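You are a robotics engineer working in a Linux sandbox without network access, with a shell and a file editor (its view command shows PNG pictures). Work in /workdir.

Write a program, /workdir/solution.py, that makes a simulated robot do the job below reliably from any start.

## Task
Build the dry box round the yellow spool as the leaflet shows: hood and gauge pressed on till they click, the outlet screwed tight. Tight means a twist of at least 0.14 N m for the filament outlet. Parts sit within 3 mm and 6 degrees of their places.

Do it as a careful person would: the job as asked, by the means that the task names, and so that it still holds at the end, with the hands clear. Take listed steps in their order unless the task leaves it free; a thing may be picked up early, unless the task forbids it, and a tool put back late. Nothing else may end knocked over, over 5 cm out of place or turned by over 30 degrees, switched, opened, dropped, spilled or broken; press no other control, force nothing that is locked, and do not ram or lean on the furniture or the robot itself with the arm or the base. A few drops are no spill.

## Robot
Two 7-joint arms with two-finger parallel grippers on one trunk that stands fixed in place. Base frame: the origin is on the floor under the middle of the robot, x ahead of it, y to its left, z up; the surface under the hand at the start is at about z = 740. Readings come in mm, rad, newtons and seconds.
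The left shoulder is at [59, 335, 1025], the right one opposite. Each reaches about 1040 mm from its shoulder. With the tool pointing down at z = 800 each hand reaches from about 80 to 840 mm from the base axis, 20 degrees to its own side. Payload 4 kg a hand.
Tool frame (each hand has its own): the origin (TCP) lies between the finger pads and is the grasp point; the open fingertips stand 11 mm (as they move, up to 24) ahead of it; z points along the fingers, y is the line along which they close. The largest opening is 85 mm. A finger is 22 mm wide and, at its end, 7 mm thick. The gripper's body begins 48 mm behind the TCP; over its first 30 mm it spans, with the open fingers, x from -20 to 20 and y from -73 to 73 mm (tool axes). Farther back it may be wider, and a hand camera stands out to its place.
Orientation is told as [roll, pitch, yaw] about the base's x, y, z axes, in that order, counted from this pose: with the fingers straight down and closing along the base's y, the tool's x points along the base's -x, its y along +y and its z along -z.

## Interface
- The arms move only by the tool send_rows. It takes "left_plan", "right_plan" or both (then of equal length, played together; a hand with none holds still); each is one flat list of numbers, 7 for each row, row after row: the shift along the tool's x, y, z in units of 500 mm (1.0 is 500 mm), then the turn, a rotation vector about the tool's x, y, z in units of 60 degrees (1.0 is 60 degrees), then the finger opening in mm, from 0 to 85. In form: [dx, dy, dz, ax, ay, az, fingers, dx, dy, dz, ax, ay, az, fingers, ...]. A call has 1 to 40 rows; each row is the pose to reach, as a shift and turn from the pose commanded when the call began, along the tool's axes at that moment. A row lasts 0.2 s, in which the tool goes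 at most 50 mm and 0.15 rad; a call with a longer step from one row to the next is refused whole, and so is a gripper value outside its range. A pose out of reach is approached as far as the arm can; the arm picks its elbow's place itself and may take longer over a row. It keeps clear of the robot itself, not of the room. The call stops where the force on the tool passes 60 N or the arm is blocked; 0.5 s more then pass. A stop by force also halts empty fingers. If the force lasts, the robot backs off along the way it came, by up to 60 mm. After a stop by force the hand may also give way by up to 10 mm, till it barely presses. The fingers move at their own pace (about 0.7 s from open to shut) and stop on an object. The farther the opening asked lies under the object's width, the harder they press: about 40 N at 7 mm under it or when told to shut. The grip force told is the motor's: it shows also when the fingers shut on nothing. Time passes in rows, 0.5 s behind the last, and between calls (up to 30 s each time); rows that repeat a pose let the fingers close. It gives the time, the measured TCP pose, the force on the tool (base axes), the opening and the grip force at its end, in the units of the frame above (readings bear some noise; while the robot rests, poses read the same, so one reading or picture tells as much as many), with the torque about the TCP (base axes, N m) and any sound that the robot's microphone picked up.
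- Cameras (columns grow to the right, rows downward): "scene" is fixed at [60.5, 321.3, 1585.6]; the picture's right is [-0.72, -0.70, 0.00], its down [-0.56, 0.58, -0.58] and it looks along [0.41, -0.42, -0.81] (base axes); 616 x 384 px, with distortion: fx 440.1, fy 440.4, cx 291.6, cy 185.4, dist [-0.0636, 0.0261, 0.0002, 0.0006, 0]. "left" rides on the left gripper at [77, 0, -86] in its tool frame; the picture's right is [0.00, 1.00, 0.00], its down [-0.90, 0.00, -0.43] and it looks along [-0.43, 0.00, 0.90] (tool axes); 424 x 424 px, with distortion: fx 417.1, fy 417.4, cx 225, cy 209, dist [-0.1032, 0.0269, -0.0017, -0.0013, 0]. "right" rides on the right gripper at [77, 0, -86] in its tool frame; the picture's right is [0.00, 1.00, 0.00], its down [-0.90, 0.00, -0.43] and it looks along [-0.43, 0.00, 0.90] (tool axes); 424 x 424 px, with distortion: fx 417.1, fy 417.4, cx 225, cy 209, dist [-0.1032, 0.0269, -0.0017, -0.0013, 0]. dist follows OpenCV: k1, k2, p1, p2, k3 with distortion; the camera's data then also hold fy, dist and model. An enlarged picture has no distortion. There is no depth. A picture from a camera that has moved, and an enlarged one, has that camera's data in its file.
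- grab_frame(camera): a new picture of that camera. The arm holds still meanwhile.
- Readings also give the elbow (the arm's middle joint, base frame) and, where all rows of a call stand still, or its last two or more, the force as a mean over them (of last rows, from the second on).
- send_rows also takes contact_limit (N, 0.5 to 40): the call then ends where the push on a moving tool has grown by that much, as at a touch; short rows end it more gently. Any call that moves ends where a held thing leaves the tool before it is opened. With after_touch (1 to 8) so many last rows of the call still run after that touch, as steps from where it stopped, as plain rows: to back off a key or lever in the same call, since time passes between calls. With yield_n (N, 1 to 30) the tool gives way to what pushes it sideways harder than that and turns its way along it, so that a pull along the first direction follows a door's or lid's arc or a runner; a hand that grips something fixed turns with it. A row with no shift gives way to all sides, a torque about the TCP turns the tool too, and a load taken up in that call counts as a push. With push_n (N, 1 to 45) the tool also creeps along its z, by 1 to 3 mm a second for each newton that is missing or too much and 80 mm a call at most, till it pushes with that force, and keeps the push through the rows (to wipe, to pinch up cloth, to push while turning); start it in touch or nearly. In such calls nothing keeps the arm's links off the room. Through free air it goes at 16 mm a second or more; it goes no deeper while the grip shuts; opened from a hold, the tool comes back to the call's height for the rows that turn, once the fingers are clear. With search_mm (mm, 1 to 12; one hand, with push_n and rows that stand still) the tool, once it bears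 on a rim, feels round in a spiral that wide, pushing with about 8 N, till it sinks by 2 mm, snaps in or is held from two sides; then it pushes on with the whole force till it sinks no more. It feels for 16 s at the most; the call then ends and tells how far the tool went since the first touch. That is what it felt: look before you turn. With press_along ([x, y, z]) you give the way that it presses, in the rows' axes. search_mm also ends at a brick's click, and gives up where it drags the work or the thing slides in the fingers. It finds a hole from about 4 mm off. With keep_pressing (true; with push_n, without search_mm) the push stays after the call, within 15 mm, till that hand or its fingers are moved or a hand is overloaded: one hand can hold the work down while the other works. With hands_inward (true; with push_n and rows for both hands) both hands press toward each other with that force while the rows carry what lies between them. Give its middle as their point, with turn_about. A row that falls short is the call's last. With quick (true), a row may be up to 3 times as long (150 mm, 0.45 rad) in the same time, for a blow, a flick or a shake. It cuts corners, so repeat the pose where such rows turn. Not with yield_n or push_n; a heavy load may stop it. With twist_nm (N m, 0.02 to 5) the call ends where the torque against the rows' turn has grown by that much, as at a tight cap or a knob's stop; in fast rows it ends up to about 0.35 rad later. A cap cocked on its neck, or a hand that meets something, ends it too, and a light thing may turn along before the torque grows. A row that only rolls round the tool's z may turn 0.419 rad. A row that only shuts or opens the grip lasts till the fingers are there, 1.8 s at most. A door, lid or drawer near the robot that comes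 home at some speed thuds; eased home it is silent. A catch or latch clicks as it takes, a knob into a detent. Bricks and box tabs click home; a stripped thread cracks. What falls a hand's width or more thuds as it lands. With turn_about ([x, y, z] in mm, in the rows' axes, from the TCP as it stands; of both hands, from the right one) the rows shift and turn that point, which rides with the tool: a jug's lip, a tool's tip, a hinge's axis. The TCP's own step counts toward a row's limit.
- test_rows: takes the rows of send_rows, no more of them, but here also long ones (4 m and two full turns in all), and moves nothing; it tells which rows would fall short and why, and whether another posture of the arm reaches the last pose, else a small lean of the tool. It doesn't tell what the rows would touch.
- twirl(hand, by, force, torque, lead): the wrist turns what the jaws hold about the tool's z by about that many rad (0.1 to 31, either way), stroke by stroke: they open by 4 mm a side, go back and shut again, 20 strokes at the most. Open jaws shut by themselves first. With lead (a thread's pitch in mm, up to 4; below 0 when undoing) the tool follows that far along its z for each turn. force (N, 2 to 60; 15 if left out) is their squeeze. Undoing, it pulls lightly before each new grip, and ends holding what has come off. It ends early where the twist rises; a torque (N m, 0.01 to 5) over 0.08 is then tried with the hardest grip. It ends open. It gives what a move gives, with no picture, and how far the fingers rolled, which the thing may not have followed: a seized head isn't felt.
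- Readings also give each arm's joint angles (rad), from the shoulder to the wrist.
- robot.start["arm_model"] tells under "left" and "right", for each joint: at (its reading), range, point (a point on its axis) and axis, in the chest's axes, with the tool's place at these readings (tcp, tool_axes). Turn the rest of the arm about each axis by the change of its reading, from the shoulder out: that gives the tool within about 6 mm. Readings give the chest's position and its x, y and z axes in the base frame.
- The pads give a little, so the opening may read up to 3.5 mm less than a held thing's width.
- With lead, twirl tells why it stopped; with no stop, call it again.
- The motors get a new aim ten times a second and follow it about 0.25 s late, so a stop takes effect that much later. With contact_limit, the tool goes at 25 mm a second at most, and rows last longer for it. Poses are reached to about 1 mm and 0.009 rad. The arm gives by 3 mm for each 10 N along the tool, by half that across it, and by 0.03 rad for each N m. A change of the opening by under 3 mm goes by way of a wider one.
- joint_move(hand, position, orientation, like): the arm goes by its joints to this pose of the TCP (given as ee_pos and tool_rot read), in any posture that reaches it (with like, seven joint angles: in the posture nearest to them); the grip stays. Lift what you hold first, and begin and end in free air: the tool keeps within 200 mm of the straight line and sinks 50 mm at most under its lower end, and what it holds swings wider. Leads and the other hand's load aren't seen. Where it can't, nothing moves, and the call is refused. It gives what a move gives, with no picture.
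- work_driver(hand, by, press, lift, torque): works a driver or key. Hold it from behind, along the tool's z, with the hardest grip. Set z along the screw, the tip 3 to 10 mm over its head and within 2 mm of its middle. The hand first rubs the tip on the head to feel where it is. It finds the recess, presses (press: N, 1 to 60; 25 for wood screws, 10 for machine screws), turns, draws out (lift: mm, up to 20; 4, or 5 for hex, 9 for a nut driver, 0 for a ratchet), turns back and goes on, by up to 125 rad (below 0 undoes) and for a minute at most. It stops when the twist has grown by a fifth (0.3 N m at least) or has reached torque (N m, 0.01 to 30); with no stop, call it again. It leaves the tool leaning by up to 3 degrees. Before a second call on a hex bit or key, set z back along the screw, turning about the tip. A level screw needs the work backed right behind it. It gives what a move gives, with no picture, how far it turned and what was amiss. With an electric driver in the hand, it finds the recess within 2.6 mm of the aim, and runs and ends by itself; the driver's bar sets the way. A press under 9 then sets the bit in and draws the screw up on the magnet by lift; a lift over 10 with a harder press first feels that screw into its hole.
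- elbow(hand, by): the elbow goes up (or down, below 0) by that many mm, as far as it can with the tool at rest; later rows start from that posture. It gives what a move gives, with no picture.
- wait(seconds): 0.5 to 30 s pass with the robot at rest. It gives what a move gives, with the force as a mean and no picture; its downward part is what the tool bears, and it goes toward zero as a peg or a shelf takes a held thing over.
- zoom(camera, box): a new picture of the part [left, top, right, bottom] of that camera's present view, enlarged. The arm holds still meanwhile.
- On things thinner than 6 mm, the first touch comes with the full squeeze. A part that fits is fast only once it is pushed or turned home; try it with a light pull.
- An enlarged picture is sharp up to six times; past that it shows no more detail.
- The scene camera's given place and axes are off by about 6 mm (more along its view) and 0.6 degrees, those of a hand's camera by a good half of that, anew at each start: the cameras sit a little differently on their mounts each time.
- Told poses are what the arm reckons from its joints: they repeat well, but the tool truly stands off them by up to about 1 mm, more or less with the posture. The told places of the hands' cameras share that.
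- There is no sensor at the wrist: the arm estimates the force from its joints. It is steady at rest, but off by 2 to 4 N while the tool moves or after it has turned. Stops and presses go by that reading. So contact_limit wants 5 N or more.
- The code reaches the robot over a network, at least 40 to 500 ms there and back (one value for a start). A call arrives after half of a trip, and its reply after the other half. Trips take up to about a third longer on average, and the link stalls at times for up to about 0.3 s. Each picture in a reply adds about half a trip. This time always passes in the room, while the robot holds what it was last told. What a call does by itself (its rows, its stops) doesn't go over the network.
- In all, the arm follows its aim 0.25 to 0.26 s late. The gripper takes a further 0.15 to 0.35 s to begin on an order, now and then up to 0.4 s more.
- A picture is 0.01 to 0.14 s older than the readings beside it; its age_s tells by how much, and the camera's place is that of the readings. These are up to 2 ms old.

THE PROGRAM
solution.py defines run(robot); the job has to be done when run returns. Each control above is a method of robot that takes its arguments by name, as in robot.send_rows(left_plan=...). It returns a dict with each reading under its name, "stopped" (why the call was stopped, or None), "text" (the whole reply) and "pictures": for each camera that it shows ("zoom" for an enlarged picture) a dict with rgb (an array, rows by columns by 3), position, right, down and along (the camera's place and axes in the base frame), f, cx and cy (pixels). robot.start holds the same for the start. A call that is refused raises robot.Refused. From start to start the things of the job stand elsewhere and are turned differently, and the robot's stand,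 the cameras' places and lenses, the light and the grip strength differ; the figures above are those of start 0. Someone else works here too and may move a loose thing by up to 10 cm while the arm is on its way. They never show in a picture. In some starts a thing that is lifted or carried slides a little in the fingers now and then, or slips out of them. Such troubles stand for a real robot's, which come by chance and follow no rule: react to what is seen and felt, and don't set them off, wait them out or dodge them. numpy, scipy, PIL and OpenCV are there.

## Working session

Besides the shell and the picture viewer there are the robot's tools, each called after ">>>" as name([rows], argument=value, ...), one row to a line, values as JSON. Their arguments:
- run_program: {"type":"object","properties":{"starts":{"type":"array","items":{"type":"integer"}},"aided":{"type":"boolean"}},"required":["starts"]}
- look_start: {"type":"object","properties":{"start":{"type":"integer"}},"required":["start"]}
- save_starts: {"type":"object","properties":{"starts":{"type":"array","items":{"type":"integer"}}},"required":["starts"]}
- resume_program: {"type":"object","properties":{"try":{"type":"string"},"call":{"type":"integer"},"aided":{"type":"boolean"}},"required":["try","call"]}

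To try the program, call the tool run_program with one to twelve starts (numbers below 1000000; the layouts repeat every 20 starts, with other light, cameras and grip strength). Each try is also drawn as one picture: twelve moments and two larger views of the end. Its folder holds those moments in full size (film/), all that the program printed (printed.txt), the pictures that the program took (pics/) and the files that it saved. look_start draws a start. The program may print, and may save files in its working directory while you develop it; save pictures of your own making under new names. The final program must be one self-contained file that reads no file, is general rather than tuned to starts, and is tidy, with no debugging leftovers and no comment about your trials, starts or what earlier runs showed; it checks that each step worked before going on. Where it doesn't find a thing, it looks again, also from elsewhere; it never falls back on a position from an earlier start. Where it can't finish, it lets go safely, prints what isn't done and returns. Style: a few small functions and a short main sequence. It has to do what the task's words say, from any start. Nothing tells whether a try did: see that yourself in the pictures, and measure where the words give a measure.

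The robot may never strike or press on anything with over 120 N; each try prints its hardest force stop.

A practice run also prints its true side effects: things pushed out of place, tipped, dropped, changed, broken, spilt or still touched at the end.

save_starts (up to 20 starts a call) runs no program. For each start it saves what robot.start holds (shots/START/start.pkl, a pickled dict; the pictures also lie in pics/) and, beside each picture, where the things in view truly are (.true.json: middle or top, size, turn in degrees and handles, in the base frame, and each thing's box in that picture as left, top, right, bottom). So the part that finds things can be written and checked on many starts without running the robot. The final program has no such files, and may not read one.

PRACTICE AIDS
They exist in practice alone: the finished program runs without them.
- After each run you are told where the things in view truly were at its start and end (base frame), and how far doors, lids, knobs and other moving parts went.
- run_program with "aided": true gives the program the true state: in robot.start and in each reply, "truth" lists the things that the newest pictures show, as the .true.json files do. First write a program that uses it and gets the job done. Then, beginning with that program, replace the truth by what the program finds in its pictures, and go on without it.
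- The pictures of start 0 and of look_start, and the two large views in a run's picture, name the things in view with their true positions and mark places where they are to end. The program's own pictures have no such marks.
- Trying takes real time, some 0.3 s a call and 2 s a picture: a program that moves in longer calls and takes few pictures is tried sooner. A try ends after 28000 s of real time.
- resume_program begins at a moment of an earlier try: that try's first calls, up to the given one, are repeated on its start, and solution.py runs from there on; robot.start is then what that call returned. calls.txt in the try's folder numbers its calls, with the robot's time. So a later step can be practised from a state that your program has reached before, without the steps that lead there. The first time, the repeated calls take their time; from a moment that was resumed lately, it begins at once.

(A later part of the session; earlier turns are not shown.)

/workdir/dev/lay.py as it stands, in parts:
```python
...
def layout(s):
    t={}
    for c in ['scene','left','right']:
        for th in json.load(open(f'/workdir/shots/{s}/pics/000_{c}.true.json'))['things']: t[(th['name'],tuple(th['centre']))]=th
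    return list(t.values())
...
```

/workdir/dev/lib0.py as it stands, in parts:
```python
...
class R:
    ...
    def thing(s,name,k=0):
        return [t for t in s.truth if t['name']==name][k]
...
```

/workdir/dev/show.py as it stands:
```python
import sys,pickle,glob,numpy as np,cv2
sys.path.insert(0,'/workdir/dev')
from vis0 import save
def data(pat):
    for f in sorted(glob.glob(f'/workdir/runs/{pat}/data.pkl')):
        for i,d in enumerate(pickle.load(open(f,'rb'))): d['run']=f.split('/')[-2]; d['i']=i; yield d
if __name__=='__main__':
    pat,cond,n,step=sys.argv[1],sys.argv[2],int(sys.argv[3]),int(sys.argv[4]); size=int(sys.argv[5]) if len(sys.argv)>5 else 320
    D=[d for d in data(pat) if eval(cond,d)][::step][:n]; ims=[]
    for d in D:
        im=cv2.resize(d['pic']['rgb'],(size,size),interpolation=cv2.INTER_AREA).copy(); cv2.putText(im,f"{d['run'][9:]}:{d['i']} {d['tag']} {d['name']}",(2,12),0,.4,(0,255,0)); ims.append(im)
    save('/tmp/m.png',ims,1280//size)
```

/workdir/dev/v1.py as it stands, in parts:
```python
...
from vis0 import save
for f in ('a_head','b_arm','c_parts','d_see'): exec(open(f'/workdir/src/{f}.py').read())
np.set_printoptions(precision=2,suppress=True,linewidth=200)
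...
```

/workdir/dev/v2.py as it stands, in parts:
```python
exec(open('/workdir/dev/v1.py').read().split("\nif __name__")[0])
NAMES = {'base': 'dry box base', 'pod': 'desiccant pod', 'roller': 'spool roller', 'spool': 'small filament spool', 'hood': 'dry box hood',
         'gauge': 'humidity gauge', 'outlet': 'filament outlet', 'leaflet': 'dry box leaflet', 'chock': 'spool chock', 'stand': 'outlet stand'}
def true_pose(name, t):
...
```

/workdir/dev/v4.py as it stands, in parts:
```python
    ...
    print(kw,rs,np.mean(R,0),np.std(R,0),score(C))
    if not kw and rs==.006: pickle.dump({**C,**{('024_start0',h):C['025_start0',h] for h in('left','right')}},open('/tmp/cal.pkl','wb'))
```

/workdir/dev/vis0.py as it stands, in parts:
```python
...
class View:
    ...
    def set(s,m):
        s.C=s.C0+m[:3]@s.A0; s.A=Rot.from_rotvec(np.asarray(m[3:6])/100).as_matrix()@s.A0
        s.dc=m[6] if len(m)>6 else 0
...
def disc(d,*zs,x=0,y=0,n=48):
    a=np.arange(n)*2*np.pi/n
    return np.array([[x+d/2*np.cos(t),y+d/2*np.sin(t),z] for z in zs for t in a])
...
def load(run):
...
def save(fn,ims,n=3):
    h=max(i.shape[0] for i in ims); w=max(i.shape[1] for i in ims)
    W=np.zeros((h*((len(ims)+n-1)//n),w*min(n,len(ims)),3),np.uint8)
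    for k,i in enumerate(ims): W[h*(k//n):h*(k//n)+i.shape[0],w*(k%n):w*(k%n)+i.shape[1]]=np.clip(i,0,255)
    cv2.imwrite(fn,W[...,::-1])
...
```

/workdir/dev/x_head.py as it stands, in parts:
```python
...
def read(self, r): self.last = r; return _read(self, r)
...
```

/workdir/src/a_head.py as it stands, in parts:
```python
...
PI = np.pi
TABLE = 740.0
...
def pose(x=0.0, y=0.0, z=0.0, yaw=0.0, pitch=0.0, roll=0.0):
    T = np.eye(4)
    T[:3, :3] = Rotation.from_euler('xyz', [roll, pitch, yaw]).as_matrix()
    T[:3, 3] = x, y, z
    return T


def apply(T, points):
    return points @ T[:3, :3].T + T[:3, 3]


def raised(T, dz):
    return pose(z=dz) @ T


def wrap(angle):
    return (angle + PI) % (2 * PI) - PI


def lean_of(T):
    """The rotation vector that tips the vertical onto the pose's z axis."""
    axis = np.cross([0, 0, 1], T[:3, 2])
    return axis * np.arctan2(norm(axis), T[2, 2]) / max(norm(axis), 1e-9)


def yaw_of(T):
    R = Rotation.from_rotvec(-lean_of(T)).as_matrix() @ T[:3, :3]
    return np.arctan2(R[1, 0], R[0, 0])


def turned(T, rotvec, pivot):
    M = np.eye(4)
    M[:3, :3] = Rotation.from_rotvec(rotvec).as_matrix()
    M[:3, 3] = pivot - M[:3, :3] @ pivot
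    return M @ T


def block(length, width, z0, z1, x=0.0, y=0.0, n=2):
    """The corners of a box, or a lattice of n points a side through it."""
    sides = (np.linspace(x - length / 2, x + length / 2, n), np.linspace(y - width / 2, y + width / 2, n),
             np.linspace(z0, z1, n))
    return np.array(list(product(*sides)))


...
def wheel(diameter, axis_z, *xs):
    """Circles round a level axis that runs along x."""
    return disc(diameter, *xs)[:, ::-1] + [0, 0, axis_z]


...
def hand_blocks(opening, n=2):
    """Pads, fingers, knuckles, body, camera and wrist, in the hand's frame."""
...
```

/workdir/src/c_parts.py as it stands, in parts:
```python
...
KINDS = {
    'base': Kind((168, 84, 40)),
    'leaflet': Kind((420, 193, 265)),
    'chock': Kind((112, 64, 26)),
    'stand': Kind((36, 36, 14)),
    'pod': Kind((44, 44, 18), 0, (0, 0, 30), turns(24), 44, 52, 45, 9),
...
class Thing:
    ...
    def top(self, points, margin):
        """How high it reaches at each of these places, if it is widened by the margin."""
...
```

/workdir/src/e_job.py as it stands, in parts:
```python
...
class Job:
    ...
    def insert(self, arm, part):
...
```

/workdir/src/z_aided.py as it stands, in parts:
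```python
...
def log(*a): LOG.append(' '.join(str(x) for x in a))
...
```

View /tmp/m.png

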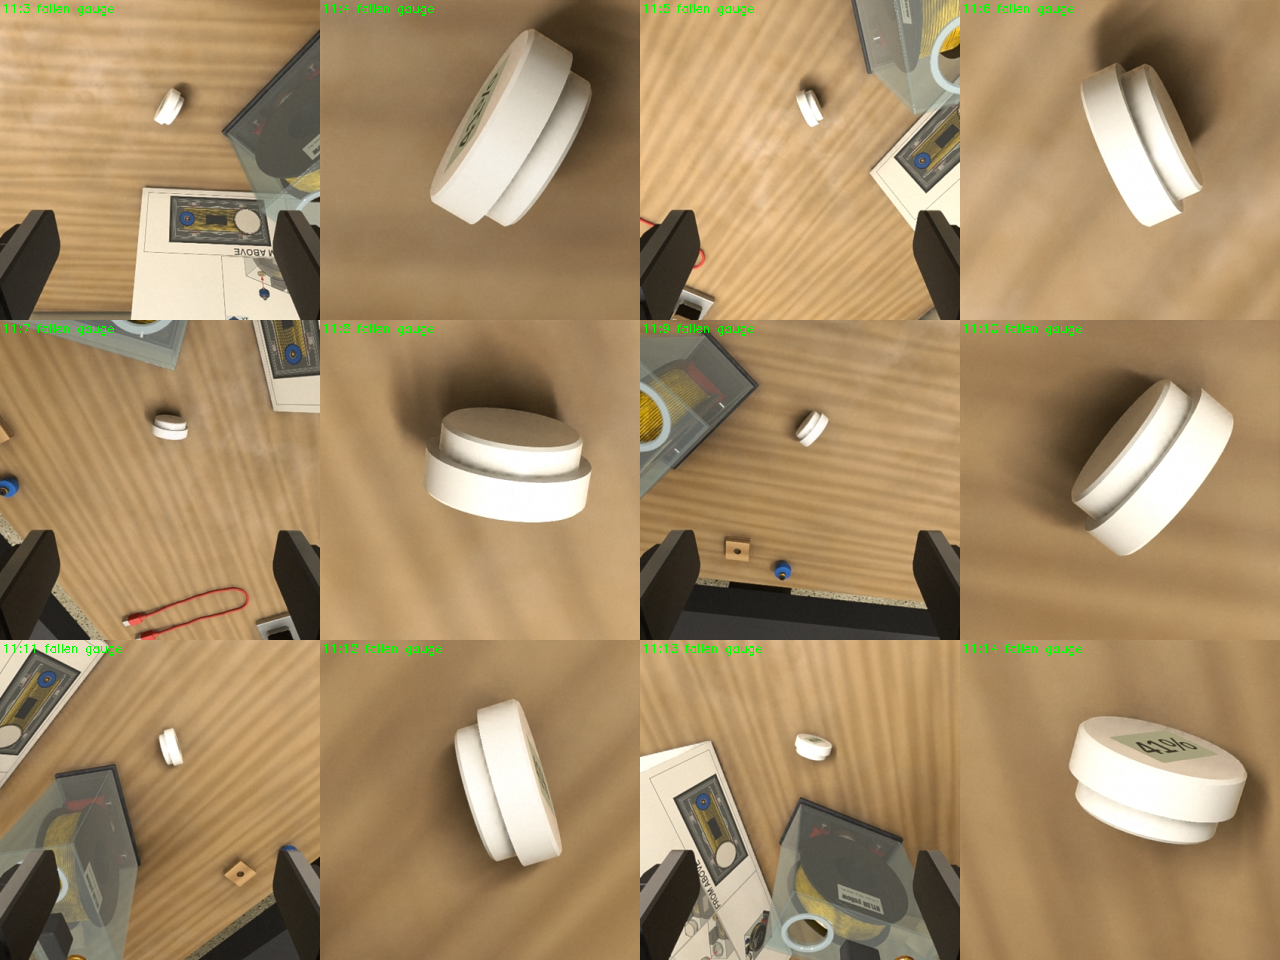

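```bash
cd /workdir/src; cp d_see.py ../dev/d_see_old.py; cat > d_look.py <<'E'
# ---------------------------------------------------------------- how the things look

@dataclass(frozen=True)
class Colour:
    """Tones are log ratios against the wood of the table."""
    edge: tuple         # weights of red, green and blue whose sum falls off at its edge
    blueness: tuple
    redness: tuple = (-9, 9)
    lightness: tuple = (-9, 9)


WHITE = Colour((-0.4, 0, 1), (0.2, 0.85), (-9, 0.1), (0.05, 9))
DARK = Colour((-1, 0, 0.4), (0.25, 0.85), (-9, 0.1), (-9, -0.05))
BLACK = Colour((-0.5, -0.5, 0), (-9, 9), (-9, 0.3), (-9, -0.1))
ORANGE = Colour((1, 0, -1), (-9, -0.35), (0.12, 0.75))
RED = Colour((1, -1, 0), (-9, 9), (0.5, 9))
BLUE = Colour((-1, 0, 1), (0.7, 9))
YELLOW = Colour((0, 1, -1), (-9, -0.7), (-9, 0.2))
BRASS = Colour((1, 0, -0.5), (-9, 0.5), (-9, 0.4), (-0.7, 9))


@dataclass
class Mark:
    """A convex piece of a thing. One without a colour only hides the others."""
    colour: Colour
    points: np.ndarray


@dataclass
class Look:
    marks: list
    patch: tuple            # the middle of the patch of colour that gives the thing away
    radius: float           # of that patch
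    colours: tuple          # of that patch
    headings: np.ndarray    # the yaws to try
    tilts: tuple = ()       # how it may lie when it has fallen, rolled about its x axis
    face: str = ''          # what is printed on its top


def yaws(n, span):
    return np.arange(n) * span / n


FORKS = [block(18, 6, 10, 40, x, y) for x in (-42, 42) for y in (-29, 29)]
HANDLE = block(35, 15.8, 175.5, 199.4, 4.5)
FALLEN = (0.4, 0.75, 1.15, PI / 2, PI)
LOOKS = {
    'base': Look([Mark(DARK, block(168, 84, 0, 10)), *[Mark(None, b) for b in (block(154, 70, 10, 19), *FORKS)]],
                 (0, 0, 10), 80, (DARK,), yaws(48, PI)),
    'stand': Look([Mark(BLACK, disc(9, 14))], (0, 0, 14), 5, (BLACK,), [0]),
    'pod': Look([Mark(WHITE, disc(43.7, 15, 18)), Mark(ORANGE, disc(43.6, 1.5, 15))],
                (0, 0, 12), 22, (WHITE, ORANGE), [0], FALLEN, 'dots'),
    'roller': Look([*[Mark(RED, wheel(25.8, 13, 24.3 * s, 25 * s)) for s in (-1, 1)], Mark(RED, wheel(19.7, 13, -24.3, 24.3)),
                    *[Mark(None, wheel(8, 13, 25 * s, 32 * s)) for s in (-1, 1)]], (0, 0, 13), 25, (RED,), yaws(18, PI)),
    'spool': Look([*[Mark(DARK, wheel(140, 70, 19.8 * s, 22.3 * s)[:, [1, 0, 2]]) for s in (-1, 1)],
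                   Mark(YELLOW, wheel(124, 70, -19.8, 19.8)[:, [1, 0, 2]])], (0, 0, 90), 55, (YELLOW,), yaws(36, PI)),
    'hood': Look([Mark(WHITE, disc(48.8, 175.5, 178, x=-50)), Mark(BRASS, disc(21.5, 175.5, 178.8, x=54.6)), Mark(BLACK, HANDLE)],
                 (-50, 0, 178), 25, (WHITE,), yaws(72, 2 * PI)),
    'gauge': Look([Mark(WHITE, np.r_[disc(45.1, 8.5, 18.6), disc(44.4, 19)]), Mark(WHITE, disc(38, 0.7, 8.5))],
                  (0, 0, 12), 22, (WHITE,), [0], FALLEN, 'digits'),
    'outlet': Look([Mark(BLUE, disc(26.1, 8.9, 19.8)), Mark(BLACK, disc(10.2, 27, 29.8)), Mark(BRASS, disc(11.5, 19.8, 26)),
                    Mark(BRASS, disc(8.5, 0, 8.9))], (0, 0, 14), 13, (BLUE,), [0], (0.75, PI / 2, 2.35, PI)),
}


E
cat > d_see.py <<'E'
# ---------------------------------------------------------------- pictures

CAMERA = pose(-77, 0, 87, PI / 2, 0, PI - 0.4451)  # in the hand's frame: x right, y down, z along the view
GOOD, FAIR = 0.72, 0.45  # likenesses that end a search, and that are the least to go by


def hull(pixels):
    return cv2.convexHull(pixels.astype(np.float32), returnPoints=False)[:, 0]


def sample(image, pixels, outside=0.0):
    return map_coordinates(image, [pixels[..., 1], pixels[..., 0]], order=1, cval=outside)


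def grid(xs, ys, zs):
    return np.stack(np.meshgrid(xs, ys, zs, indexing='ij'), axis=-1).squeeze()


class View:
    """A picture from a hand's camera, and where things fall in it."""

    def __init__(self, picture, hand, mount, wood):
        self.rgb = cv2.GaussianBlur((picture['rgb'] / wood).astype(np.float32), (0, 0), 0.7)
        self.logs = np.log(self.rgb + 0.03)
        self.tones = self.logs @ np.float32([[-1, 1, 0], [0, -1, 1], [1, 0, 0]])
        self.f, self.centre = picture['f'], np.array([picture['cx'], picture['cy']])
        self.hand, self.camera = hand, hand @ mount
        self.to_camera, self.eye = inv(self.camera), self.camera[:3, 3]
        self.hidden, self.maps = np.zeros(self.rgb.shape[:2], np.float32), {}

    def project(self, points):
        q = apply(self.to_camera, points)
        return self.f * q[..., :2] / np.maximum(q[..., 2:], 5) + self.centre

    def scale(self, point):
        """Pixels to a mm at this place."""
        return self.f / norm(point - self.eye)

    def hide(self, T, solids):
        for points in solids:
            u = np.clip(self.project(apply(T, points)), -4000, 4000)
            cv2.fillConvexPoly(self.hidden, np.round(u[hull(u)]).astype(np.int32), 1.0)

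    def map(self, colour):
        """How well each pixel fits the colour, and its shade, which falls off at that colour's edges."""
        if colour not in self.maps:
            low, high = np.float32([colour.blueness, colour.redness, colour.lightness]).T
            fit = np.clip(np.minimum(self.tones - low, high - self.tones) / 0.14 + 0.5, 0, 1).prod(axis=-1)
            self.maps[colour] = fit, self.logs @ np.float32(colour.edge)
        return self.maps[colour]

    def outline(self, points, spacing):
        """Places along the outline of a convex solid, their pixels, and the outward normals in the picture."""
        u = self.project(points)
        a = hull(u)
        b = np.roll(a, -1)
        side = u[b] - u[a]
        length = norm(side, axis=1) + 1e-9
        end = np.cumsum(length)
        s = np.arange(0, end[-1], max(min(spacing, end[-1] / 12), end[-1] / 500))
        k = np.searchsorted(end, s)
        t = ((end[k] - s) / length[k])[:, None]
        places = points[a[k]] * t + points[b[k]] * (1 - t)
        return places, self.project(places), side[k, ::-1] * [1, -1] / length[k, None]

    def outlines(self, T, marks, spacing):
        """The marks' outlines, without what a nearer mark hides or what has the same colour behind it."""
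        lines = [self.outline(apply(T, m.points), spacing) for m in marks]
        depths = [norm(apply(T, m.points.mean(0)) - self.eye) for m in marks]
        for mark, (places, u, normals), depth in zip(marks, lines, depths):
            if mark.colour:
                free = np.ones(len(u), bool)
                for other, (_, v, out), other_depth in zip(marks, lines, depths):
                    if other is not mark and (other_depth < depth or other.colour in (None, mark.colour)):
                        free &= ((u + 1.5 * normals) @ out.T - (v * out).sum(1)).max(1) > 0.5
                yield mark.colour, places[free], u[free], normals[free]

    def likeness(self, T, marks, shifts, tolerance):
        """For each shift of the marks, the share of their outlines that has its colour within and an edge across."""
        middle = apply(T, marks[0].points.mean(0))
        moves = (self.project(middle + shifts) - self.project(middle))[:, None]
        reach = max(1.7, tolerance * self.scale(middle))
        hits, count = 0.0, 1.0
        for colour, _, u, normals in self.outlines(T, marks, 1.5 * reach):
            fit, shade = self.map(colour)
            inner, outer = u + moves - reach * normals, u + moves + reach * normals
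            seen = 1 - sample(self.hidden, u + moves, 1)
            contrast = np.clip((sample(shade, inner, -9) - sample(shade, outer, 9)) / 0.3, 0, 1)
            hits, count = hits + (sample(fit, inner) * contrast * seen).sum(1), count + (0.1 + 0.9 * seen).sum(1)
        return hits / count

    def match(self, poses, marks, shifts, tolerance):
        """The likeliest of these poses, each with each of the shifts."""
        scores = np.array([self.likeness(T, marks, shifts, tolerance) for T in poses])
        i, k = np.unravel_index(scores.argmax(), scores.shape)
        return pose(*shifts[k]) @ poses[i], scores[i, k]

    def edges(self, T, marks, reach):
        """Look across the marks' outlines for their edges: places, normals, offsets in pixels, contrasts."""
        found, steps = [], np.arange(-reach - 1.5, reach + 1.6, 0.5)
        for colour, places, u, normals in self.outlines(T, marks, 4):
            across, i = u[:, None] + normals[:, None] * steps[:, None], np.arange(len(u))
            values = sample(self.rgb @ np.float32(colour.edge), across, np.nan)
            fall = np.nan_to_num(values[:, :-4] - values[:, 4:]) * (sample(self.hidden, across[:, 2:-2], 1) < 0.01)
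            k = np.clip(np.argmax(fall * np.exp(-(steps[2:-2] / reach) ** 2), axis=1), 1, len(steps) - 6)
            a, b, c = fall[i, k - 1], fall[i, k], fall[i, k + 1]
            offsets = steps[k + 2] + 0.25 * np.clip((a - c) / np.minimum(a - 2 * b + c, -1e-6), -3, 3)
            found.append((places, normals, offsets, np.maximum(b, 0) * (b > 0.97 * np.maximum(a, c))))
        return [np.concatenate(v) for v in zip(*found)]

    def face(self, T):
        """What is printed on that end of a round part which shows: 'dots', 'digits' or nothing; None if neither shows."""
        sight = apply(inv(T), self.eye) - [0, 0, 9]
        if abs(sight[2]) < 0.5 * norm(sight):
            return None
        middle, rim = [np.mean([sample(self.logs[..., c], self.project(apply(T, disc(d, 18.5 * (sight[2] > 0))))) for d in sizes for c in range(3)],
                               axis=1).reshape(-1, 3).mean(0) for sizes in ((4, 9, 14, 19), (34, 36))]
        return middle - rim


def refine(views, T, marks, frame, slack, reaches):
    """Move the marks from this pose onto their edges. Returns the new pose, and the doubt left in each axis.

    The slack tells how freely they may shift along, and turn about, each axis of the frame.
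    """
    state, local = np.zeros(6), inv(frame) @ T
    for reach in np.repeat(reaches, 2):
        rows, errors, contrasts = [], [], []
        for view in views:
            radius = max(2.0, reach * view.scale(frame[:3, 3]))
            places, normals, offsets, contrast = view.edges(T, marks, radius)
            q = apply(view.to_camera, places)
            pull = np.c_[normals, -(normals * q[:, :2]).sum(1) / q[:, 2]] * view.f / q[:, 2:] @ (view.to_camera @ frame)[:3, :3]
            rows.append(np.c_[pull, np.cross(apply(inv(frame), places) - state[:3], pull)] / radius * 4)
            errors.append(offsets / radius * 4)
            contrasts.append(contrast)
        J, e, c = map(np.concatenate, (rows, errors, contrasts))
        step, prior = np.zeros(6), 1 / np.square(slack)
        for _ in range(6):
            W = J.T * (0.2 * c ** 2 / (c ** 2 + 0.001) / (1 + (e - J @ step) ** 2) ** 2)
            spread = inv(W @ J + np.diag(prior))
            step = spread @ (W @ e - prior * state)
        state += step
        T = frame @ pose(*state[:3]) @ turned(local, state[3:], np.zeros(3))
    return T, np.sqrt(np.diag(spread))


def settle(view, T, look):
    """Fit a thing at rest: level where it is thought to be, or else free in height and tilt. Returns likeness and pose."""
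    frame, options = pose(*apply(T, np.array(look.patch))), []
    for slack, bias in (([8, 8, 1e-3, 1e-4, 1e-4, 0.2], 0.0 if norm(lean_of(T)) > 0.1 else 0.08), ([8, 8, 15, 0.3, 0.3, 0.2], 0.0)):
        T = refine([view], T, look.marks, frame, slack, (5, 2.5, 1.2, 0.6))[0]
        score = view.likeness(T, look.marks, np.zeros((1, 3)), 0.8)[0]
        options.append((score + bias, score, T))
    return max(options, key=lambda o: o[0])[1:]


def patches(view, look, height):
    """The places at this height that have the thing's colours in them and not round them, the clearest first."""
    step = max(look.radius / 8, 1.5)
    places = grid(np.arange(180, 880, step), np.arange(-620, 420, step), height)
    fit = np.max([view.map(c)[0] for c in look.colours], axis=0) * (1 - view.hidden)
    radii = norm(grid(*[np.arange(-12, 13) * step] * 2, 0), axis=-1) / look.radius
    inner, outer = radii < 1, (radii > 1.15) & (radii < 1.5)
    response = cv2.filter2D(sample(fit, view.project(places)), -1, inner / inner.sum() - outer / outer.sum())
    peaks = (response == cv2.dilate(response, np.ones((13, 13)))) & (response > 0.08)
    return places[peaks][np.argsort(-response[peaks])]


def search(view, look, level, tilts, allowed):
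    """Look for a thing that lies on this level with one of these tilts. Yields likenesses and poses."""
    solid, tolerance = np.concatenate([m.points for m in look.marks]), 2 + look.radius / 40
    lies = [pose(yaw=a, roll=tilt) for tilt in tilts for a in (yaws(20, 2 * PI) if 0 < tilt < PI else look.headings)]
    lies = [raised(L, level - (apply(L, solid)[:, 2].min() if L[2, 2] < 1 else 0)) for L in lies]
    span = np.arange(-3, 3.1) * tolerance * 1.3 if look.radius < 40 else np.arange(-7, 7.1) * tolerance * 1.3
    places = patches(view, look, apply(lies[0], np.array(look.patch))[2])
    for place in [p for p in places if allowed(p)][:5]:
        middles = [apply(L, np.array(look.patch)) for L in lies]
        poses = [pose(*(view.eye + (place - view.eye) * (m - view.eye)[2] / (place - view.eye)[2] - m)) @ L for L, m in zip(lies, middles)]
        T, score = view.match(poses, look.marks, grid(span, span, 0).reshape(-1, 3), tolerance)
        if score > 0.3:
            yield settle(view, T, look)


E
cd ../dev; cat > w0.py <<'E'
import sys,pickle,time,types,os
sys.path.insert(0,'/workdir/dev')
from show import data
from vis0 import save
for f in ('a_head','b_arm','c_parts','d_look','d_see'): exec(open(f'/workdir/src/{f}.py').read())
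np.set_printoptions(precision=2,suppress=True,linewidth=200)
NAMES = {'base': 'dry box base', 'pod': 'desiccant pod', 'roller': 'spool roller', 'spool': 'small filament spool', 'hood': 'dry box hood',
         'gauge': 'humidity gauge', 'outlet': 'filament outlet', 'leaflet': 'dry box leaflet', 'chock': 'spool chock', 'stand': 'outlet stand'}
HALF={'base':20,'pod':9,'roller':13,'spool':70,'hood':100,'gauge':9.5,'outlet':14,'leaflet':133,'stand':7,'chock':13}
def true_pose(name, t):
    yaw = np.radians(t['yaw'])+PI/2*(name=='roller')
    T = pose(*t['centre'][:2], t['centre'][2] - HALF[name], yaw)
    if name in('base','pod','roller','gauge','outlet','stand') and abs(T[2,3]-740)<1.1: T[2,3]=740
    return T @ pose(y=-96) if name == 'leaflet' else T
CAL=pickle.load(open('/tmp/cal.pkl','rb'))
for a,b in (('031_start12','026_start12'),('032_start11','026_start11')): CAL[a,'right']=CAL[b,'right']
D=list(data('02[56]*'))+list(data('03[12]*')); WOOD={}
for d in D:
    if d['tag']=='survey': WOOD.setdefault((d['run'],d['hand']),[]).append(d['pic']['rgb'][90:300:3,100:320:3].reshape(-1,3))
for k,v in WOOD.items():
    v=np.concatenate(v[:2]).astype(float); r=v[:,0]/(v[:,2]+1); WOOD[k]=np.median(v[(r>1.3)&(r<2.6)],0)
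def view(d):
    H=d['T'].copy(); H[:3,:3]=np.transpose([d['pic'][k] for k in ('right','down','along')])@CAMERA[:3,:3].T
    v=View(d['pic'],H,CAL[d['run'],d['hand']],WOOD[d['run'],d['hand']]); v.raw=d['pic']['rgb']
    v.hide(H,hand_blocks(d['width'])[:6]); return v
def drawm(v,T,marks,im=None,col=(0,255,0),text=''):
    im=np.ascontiguousarray(np.clip(255*(v.raw/255)**.8,0,255).astype(np.uint8)) if im is None else im
    for c,_,u,n in v.outlines(T,marks,3):
        for p in u: cv2.circle(im,(int(np.clip(p[0],-999,999)),int(np.clip(p[1],-999,999))),0,col,-1)
    cv2.putText(im,text,(2,14),0,.45,(255,0,255)); return im
E
ls -la /tmp/cal.pkl; python - <<'E'
exec(open('/workdir/dev/w0.py').read()); print(CAMERA); print(list(CAL.values())[0])
E
cat > w1.py <<'E'
exec(open('/workdir/dev/w0.py').read())
# survey search, upright only
names=sys.argv[1].split(','); tags=sys.argv[2].split(','); ims=[]
for name in names:
    look=LOOKS[name]; TP,FP,MISS,E=[],[],[],[]; t0=time.time(); n=0; BEST={}
    for d in D:
        if d['tag'] not in tags or d['load'] or d['tag']=='survey' and d['i']>16 or d['tag']!='survey' and d['name']!=name or d['run']>'03': continue
        v=view(d); n+=1
        ts=[true_pose(name,t) for t in d['truth'] if t['name']==NAMES[name]]
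        lf=Thing('leaflet'); lf.T=[true_pose('leaflet',t) for e in D if e['run']==d['run'] for t in e['truth'] if 'leaflet' in t['name']][0]
        allowed=lambda p: (lf.top(np.linspace(v.eye,p,30),0)<np.linspace(v.eye,p,30)[:,2]).all()
        got=list(search(v,look,TABLE+KINDS[name].rest,(0,),allowed)); hit=set()
        for s,T in got:
            ds=[norm((T-X)[:3,3]) for X in ts]
            if ds and min(ds)<8: X=ts[int(np.argmin(ds))]; TP.append(s); hit.add(int(np.argmin(ds))); E.append([*(T-X)[:3,3],np.degrees(wrap(2*(yaw_of(T)-yaw_of(X)))/2)*(len(look.headings)>1),np.degrees(norm(lean_of(T)))]); k=(d['run'],tuple(X[:2,3]//9)); BEST[k]=max(BEST.get(k,0),s)
            else:
                FP.append(s)
                if s>.5: ims.append((s,drawm(v,T,look.marks,text=f'FP {name} {s:.2f} {d["run"][9:]}:{d["i"]} {min(ds,default=0):.0f}')))
        for i,X in enumerate(ts):
            u=v.project(apply(X,np.array(look.patch)))
            if i not in hit and (u>25).all() and (u<399).all() and not v.hidden[int(u[1]),int(u[0])]: MISS.append((d['run'][9:],d['i'])); ims.append((0,drawm(v,X,look.marks,col=(255,0,0),text=f'miss {name} {d["run"][9:]}:{d["i"]}')))
    E=np.array(E); print(name,'n',n,'s/view %.2f'%((time.time()-t0)/n),'TP',len(TP),np.percentile(TP,[0,5,25,50]),'best',np.sort(list(BEST.values()))[:4],len(BEST),'FP',np.sort(FP)[::-1][:6],'miss',len(MISS),'sd',E.std(0),'max',abs(E).max(0))
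ims.sort(key=lambda o:-o[0]); save('/tmp/m.png',[i for _,i in ims[:6]+ims[6:][::-1][:6]],4)
E
python w1.py base,roller,spool,hood,outlet,stand survey
```

```text
-rw-r--r-- 1 agent agent 5668 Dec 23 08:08 /tmp/cal.pkl
[[  0.     0.9    0.43 -77.  ]
 [  1.    -0.    -0.     0.  ]
 [  0.     0.43  -0.9   87.  ]
 [  0.     0.     0.     1.  ]]
[[ -0.     0.9    0.43 -78.57]
 [  1.     0.     0.     0.5 ]
 [  0.     0.43  -0.9   87.36]
 [  0.     0.     0.     1.  ]]Traceback (most recent call last):
  File "/workdir/dev/w1.py", line 10, in <module>
    lf=Thing('leaflet'); lf.T=[true_pose('leaflet',t) for e in D if e['run']==d['run'] for t in e['truth'] if 'leaflet' in t['name']][0]
                              ~~~~~~~~~~~~~~~~~~~~~~~~~~~~~~~~~~~~~~~~~~~~~~~~~~~~~~~~~~~~~~~~~~~~~~~~~~~~~~~~~~~~~~~~~~~~~~~~~~~~~~~^^^
IndexError: list index out of range
```

```bash
cd /workdir/dev; cat lay.py | head -20; cat >> w0.py <<'E'
from lay import layout
def leaflet(d):
    lf=Thing('leaflet'); lf.T=[true_pose('leaflet',t) for t in layout(int(d['run'].split('start')[1])%20) if 'leaflet' in t['name']][0]; return lf
E
sed -i "s/^        lf=Thing('leaflet').*$/        lf=leaflet(d)/" w1.py; python w1.py base,roller,spool,hood,outlet,stand survey
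```

```text
import json,numpy as np
def layout(s):
    t={}
    for c in ['scene','left','right']:
        for th in json.load(open(f'/workdir/shots/{s}/pics/000_{c}.true.json'))['things']: t[(th['name'],tuple(th['centre']))]=th
    return list(t.values())
if __name__=='__main__':
  for s in range(20):
    T=layout(s); o=[]
    for n,a in [('dry box base','B'),('desiccant pod','P'),('spool roller','R'),('small filament spool','S'),('dry box hood','H'),('humidity gauge','G'),('filament outlet','O')]:
        for t in T:
            if t['name']==n:
                c=np.array(t['centre'][:2]); o.append(f"{a}{np.linalg.norm(c-[60,330]):.0f}/{np.linalg.norm(c-[60,-330]):.0f}"+(f"({c[0]:.0f},{c[1]:.0f},{t['yaw']:.0f})" if a=='B' else ''))
    print(s,' '.join(o),[ (t['centre'][:2],t['yaw']) for t in T if 'leaflet' in t['name']])Traceback (most recent call last):
  File "/workdir/dev/w1.py", line 10, in <module>
    lf=leaflet(d)
  File "<string>", line 33, in leaflet
IndexError: list index out of range
```

```bash
cd /workdir/dev; python lay.py | sed 's/ P.*\[(/ [(/' | cut -c1-110; python - <<'E'
s=open('w0.py').read()
s=s[:s.index('def leaflet')]+'''def leaflet(d):
    lf=Thing('leaflet'); ts=[t for t in layout(int(d['run'].split('start')[1])%20)+[t for e in D if e['run']==d['run'] for t in e['truth']] if 'leaflet' in t['name']]
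    lf.T=true_pose('leaflet',ts[0]) if ts else pose(790,0,740,-PI/2); return lf
'''
open('w0.py','w').write(s)
E
python w1.py base,roller,spool,hood,outlet,stand survey
```

```text
0 B519/435(402,-61,29) [([733.0, 0.0], -86.0)]
1 B500/496(433,-3,-98) [([813.0, -94.0], -93.0)]
2 B582/549(519,-28,-93) [([844.0, -42.0], -83.0)]
3 B684/598(605,-83,-78) [([828.0, -30.0], -101.0)]
4 B577/607(551,27,165) [([808.0, -9.0], -94.0)]
5 B639/607(588,-30,81) [([800.0, 41.0], -82.0)]
6 B546/561(504,13,-71) [([748.0, 134.0], -96.0)]
7 B573/611(551,34,-83) [([856.0, 10.0], -89.0)]
8 B623/623(588,0,-73) [([887.0, -10.0], -91.0)]
9 B505/435(393,-50,-93) [([762.0, 58.0], -88.0)]
10 B562/478(459,-66,2) [([768.0, -27.0], -92.0)]
11 B538/639(542,90,140) P519/383 R348/490 R261/670 S424/759 H632/282 G687/531 O452/362 []
12 B610/607(571,-3,-6) P612/356 R459/452 R381/565 S551/754 H768/534 G697/303 O630/528 []
13 B709/532(566,-167,108) [([805.0, 13.0], -97.0)]
14 B482/613(488,109,26) P596/330 R327/551 R271/691 S414/723 H668/465 G607/590 O726/380 []
15 B559/603(537,39,112) P641/486 R375/522 R343/698 S465/737 H796/567 G608/321 O668/564 []
16 B480/495(419,11,94) [([771.0, -2.0], -92.0)]
17 B772/633(666,-148,-92) [([856.0, -50.0], -85.0)]
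18 B509/543(469,27,112) [([750.0, -49.0], -92.0)]
19 B616/583(560,-30,-77) [([741.0, 3.0], -88.0)]
base n 60 s/view 0.43 TP 55 [0.2  0.29 0.45 0.58] best [0.38 0.45 0.47 0.63] 15 FP [0.83 0.72 0.7  0.65 0.64 0.59] miss 8 sd [1.81 2.28 1.79 0.84 1.45] max [3.65 7.34 6.08 3.72 5.11]
roller n 60 s/view 0.11 TP 82 [0.4  0.56 0.72 0.8 ] best [0.7  0.73 0.73 0.76] 30 FP [0.58 0.57 0.5  0.49 0.48 0.48] miss 0 sd [1.26 1.57 0.04 3.14 0.  ] max [ 3.59  7.3   0.1  12.88  0.  ]Traceback (most recent call last):
  File "/workdir/dev/w1.py", line 22, in <module>
    E=np.array(E); print(name,'n',n,'s/view %.2f'%((time.time()-t0)/n),'TP',len(TP),np.percentile(TP,[0,5,25,50]),'best',np.sort(list(BEST.values()))[:4],len(BEST),'FP',np.sort(FP)[::-1][:6],'miss',len(MISS),'sd',E.std(0),'max',abs(E).max(0))
                                                                                    ~~~~~~~~~~~~~^^^^^^^^^^^^^^^^
    return _quantile_unchecked(
        a, q, axis, out, overwrite_input, method, keepdims, weights)
    return _ureduce(a,
                    func=_quantile_ureduce_func,
    ...<5 lines>...
                    overwrite_input=overwrite_input,
                    method=method)
    r = func(a, **kwargs)
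    result = _quantile(arr,
                       quantiles=q,
    ...<2 lines>...
                       out=out,
                       weights=wgt)
    slices_having_nans = np.isnan(arr[-1, ...])
                                  ~~~^^^^^^^^^
IndexError: index -1 is out of bounds for axis 0 with size 0
```

```bash
cd /workdir/dev; sed -i 's/    E=np.array(E); print/    E=np.array(E or [[0]*5]); TP=TP or [0]; print/' w1.py; python w1.py base,spool survey
```

```text
base n 60 s/view 0.42 TP 55 [0.2  0.29 0.45 0.58] best [0.38 0.45 0.47 0.63] 15 FP [0.83 0.72 0.7  0.65 0.64 0.59] miss 8 sd [1.81 2.28 1.79 0.84 1.45] max [3.65 7.34 6.08 3.72 5.11]
spool n 60 s/view 0.11 TP 1 [0. 0. 0. 0.] best [] 0 FP [0.13] miss 31 sd [0. 0. 0. 0. 0.] max [0 0 0 0 0]
```

View /tmp/m.png

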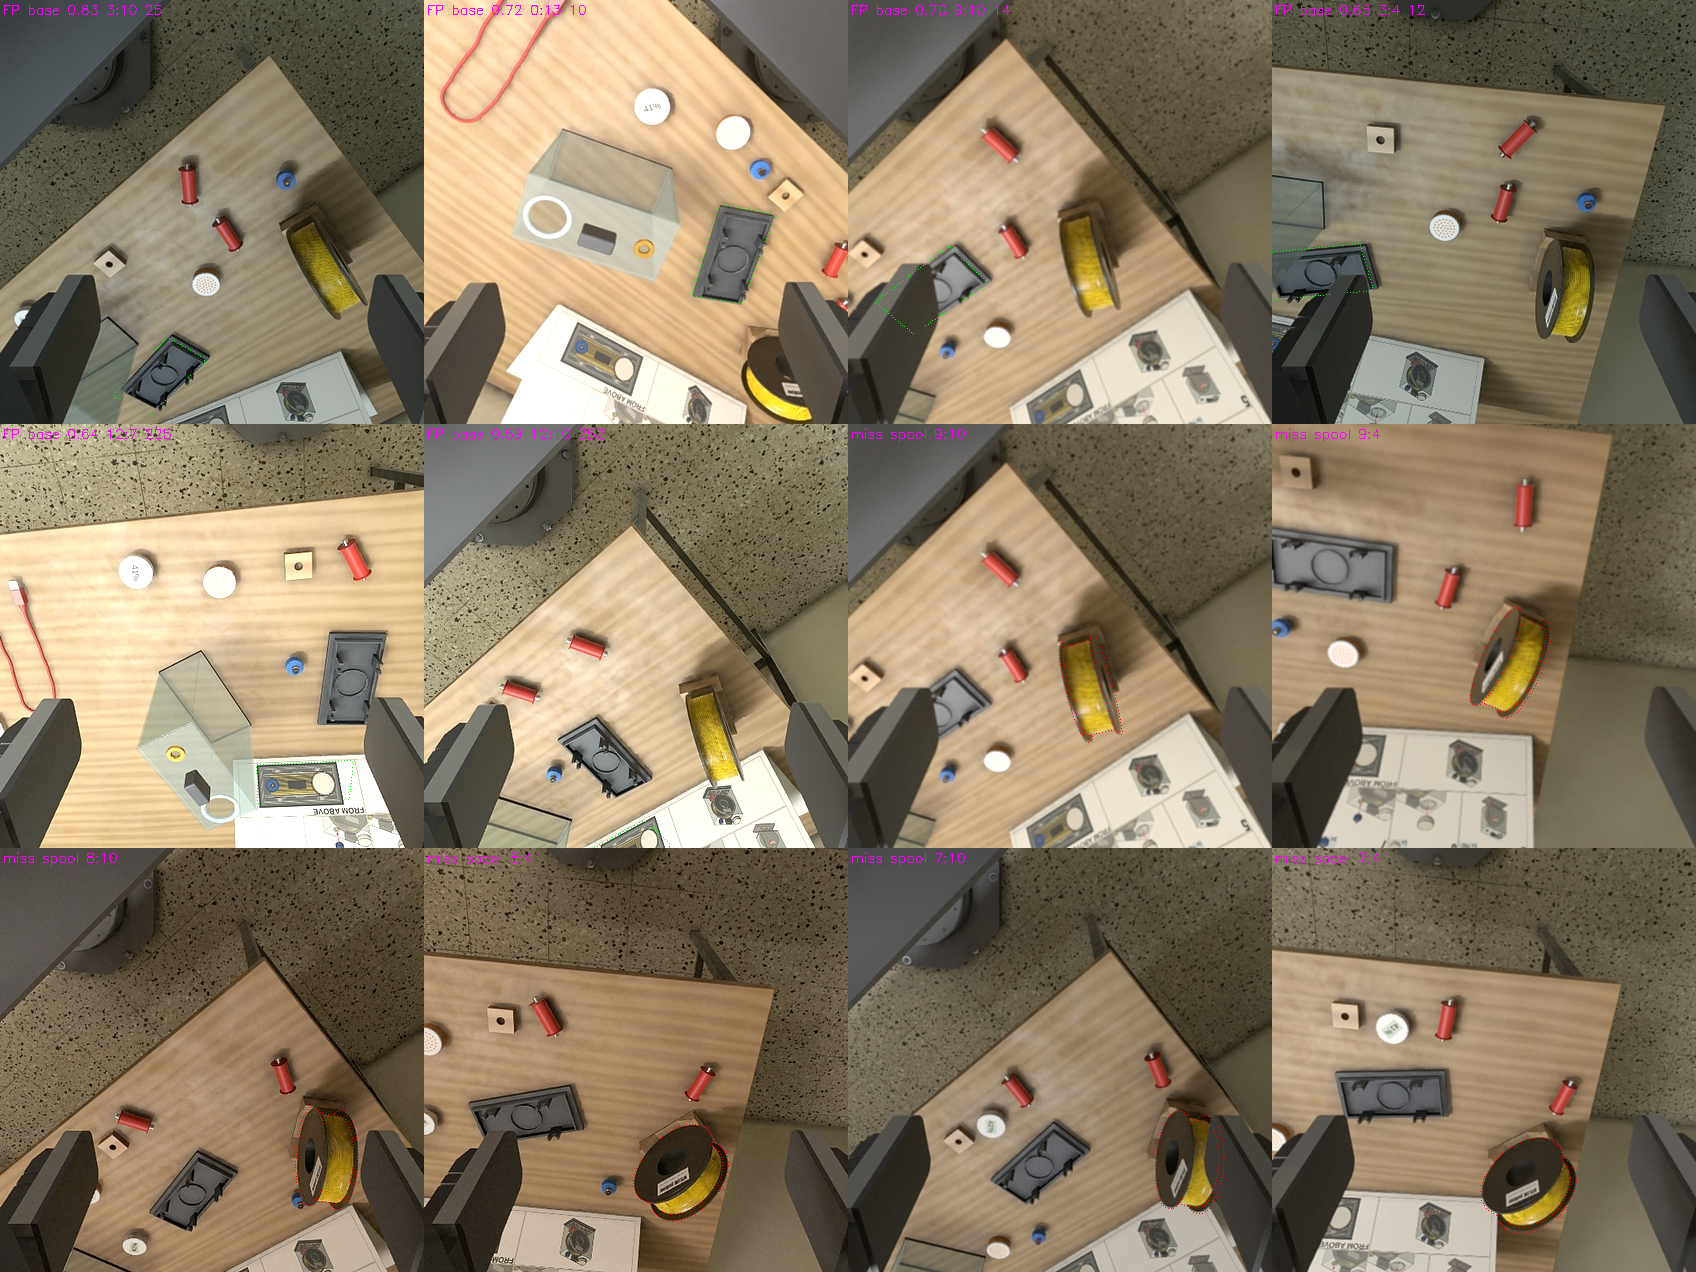

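```bash
cd /workdir/src; python - <<'E'
s=open('d_look.py').read()
s=s.replace("DARK = Colour((-1, 0, 0.4), (0.25, 0.85), (-9, 0.1), (-9, -0.05))","SLATE = Colour((-1, 0, 0.4), (0.25, 0.85), (-9, 0.1), (-9, -0.05))\nDARK = Colour((-1, 0, 0.4), (-0.25, 0.85), (-9, 0.25), (-9, -0.12))")
s=s.replace("(0, 0, 10), 80, (DARK,)","(0, 0, 10), 80, (SLATE,)")
open('d_look.py','w').write(s)
s=open('d_see.py').read()
s=s.replace("(0.1 + 0.9 * seen)","(0.4 + 0.6 * seen)")
a=s.index("def settle"); b=s.index("def patches")
s=s[:a]+'''def settle(view, T, look):
    """Fit a thing at rest: on the level where it is thought to be, or else free in height and tilt. Returns likeness and pose."""
    frame, best = pose(*apply(T, np.array(look.patch))), None
    for slack in ([8, 8, 1e-3, 1e-4, 1e-4, 0.2], [8, 8, 15, 0.3, 0.3, 0.2])[:1 + look.loose]:
        T = refine([view], T, look.marks, frame, slack, (5, 2.5, 1.2, 0.6))[0]
        score = view.likeness(T, look.marks, np.zeros((1, 3)), 0.8)[0]
        if best is None or look.lowest(T) > TABLE - 4 and score > best[0] + 0.15 * (norm(lean_of(best[1])) < 0.1):
            best = score, T
    return best


'''+s[b:]
s=s.replace("solid, tolerance = np.concatenate([m.points for m in look.marks]), 2 + look.radius / 40","tolerance = 2 + look.radius / 40")
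s=s.replace("(apply(L, solid)[:, 2].min() if L[2, 2] < 1 else 0)","(look.lowest(L) if L[2, 2] < 1 else 0)")
open('d_see.py','w').write(s)
s=open('d_look.py').read()
s=s.replace("""what is printed on its top
""","""what is printed on its top
    loose: bool = True      # whether it is carried, and so may come to lie anyhow

    def lowest(self, T):
        return min(apply(T, m.points)[:, 2].min() for m in self.marks)
""")
s=s.replace("(SLATE,), yaws(48, PI))","(SLATE,), yaws(48, PI), loose=False)").replace("5, (BLACK,), [0])","5, (BLACK,), [0], loose=False)")
open('d_look.py','w').write(s)
E
cd ../dev; python w1.py base,spool,hood,roller,outlet,stand survey
```

```text
base n 60 s/view 0.41 TP 66 [0.44 0.5  0.82 0.92] best [0.92 0.97 0.97 0.97] 15 FP [0.67 0.65 0.6  0.54 0.48 0.47] miss 1 sd [1.63 2.09 0.   0.69 0.  ] max [4.85 6.1  0.   2.92 0.  ]
spool n 60 s/view 0.12 TP 23 [0.19 0.3  0.42 0.54] best [0.35 0.37 0.5  0.53] 14 FP [0.56 0.55 0.48 0.45 0.45 0.43] miss 9 sd [1.97 1.77 0.   0.78 0.  ] max [5.19 5.72 0.   2.28 0.  ]
hood n 60 s/view 0.45 TP 1 [0.29 0.29 0.29 0.29] best [0.29] 1 FP [0.64 0.64 0.63 0.63 0.63 0.58] miss 26 sd [0. 0. 0. 0. 0.] max [ 5.83  3.37  0.   11.71  0.  ]
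roller n 60 s/view 0.12 TP 83 [0.26 0.43 0.71 0.79] best [0.7  0.73 0.73 0.76] 30 FP [0.46 0.45 0.43 0.4  0.4  0.4 ] miss 0 sd [1.28 1.76 0.05 4.01 0.  ] max [ 3.59  7.3   0.1  23.68  0.  ]
outlet n 60 s/view 0.06 TP 47 [0.45 0.48 0.63 0.68] best [0.67 0.69 0.71 0.71] 15 FP [0.41] miss 1 sd [1.28 1.55 0.   0.   0.  ] max [3.76 5.97 0.   0.   0.  ]
stand n 60 s/view 0.09 TP 8 [0.75 0.78 0.89 0.92] best [0.75 0.84 0.91 0.91] 8 FP [0.92 0.92 0.92 0.92 0.92 0.92] miss 2 sd [0.89 1.55 0.   0.   0.  ] max [2.39 2.56 0.   0.   0.  ]
```

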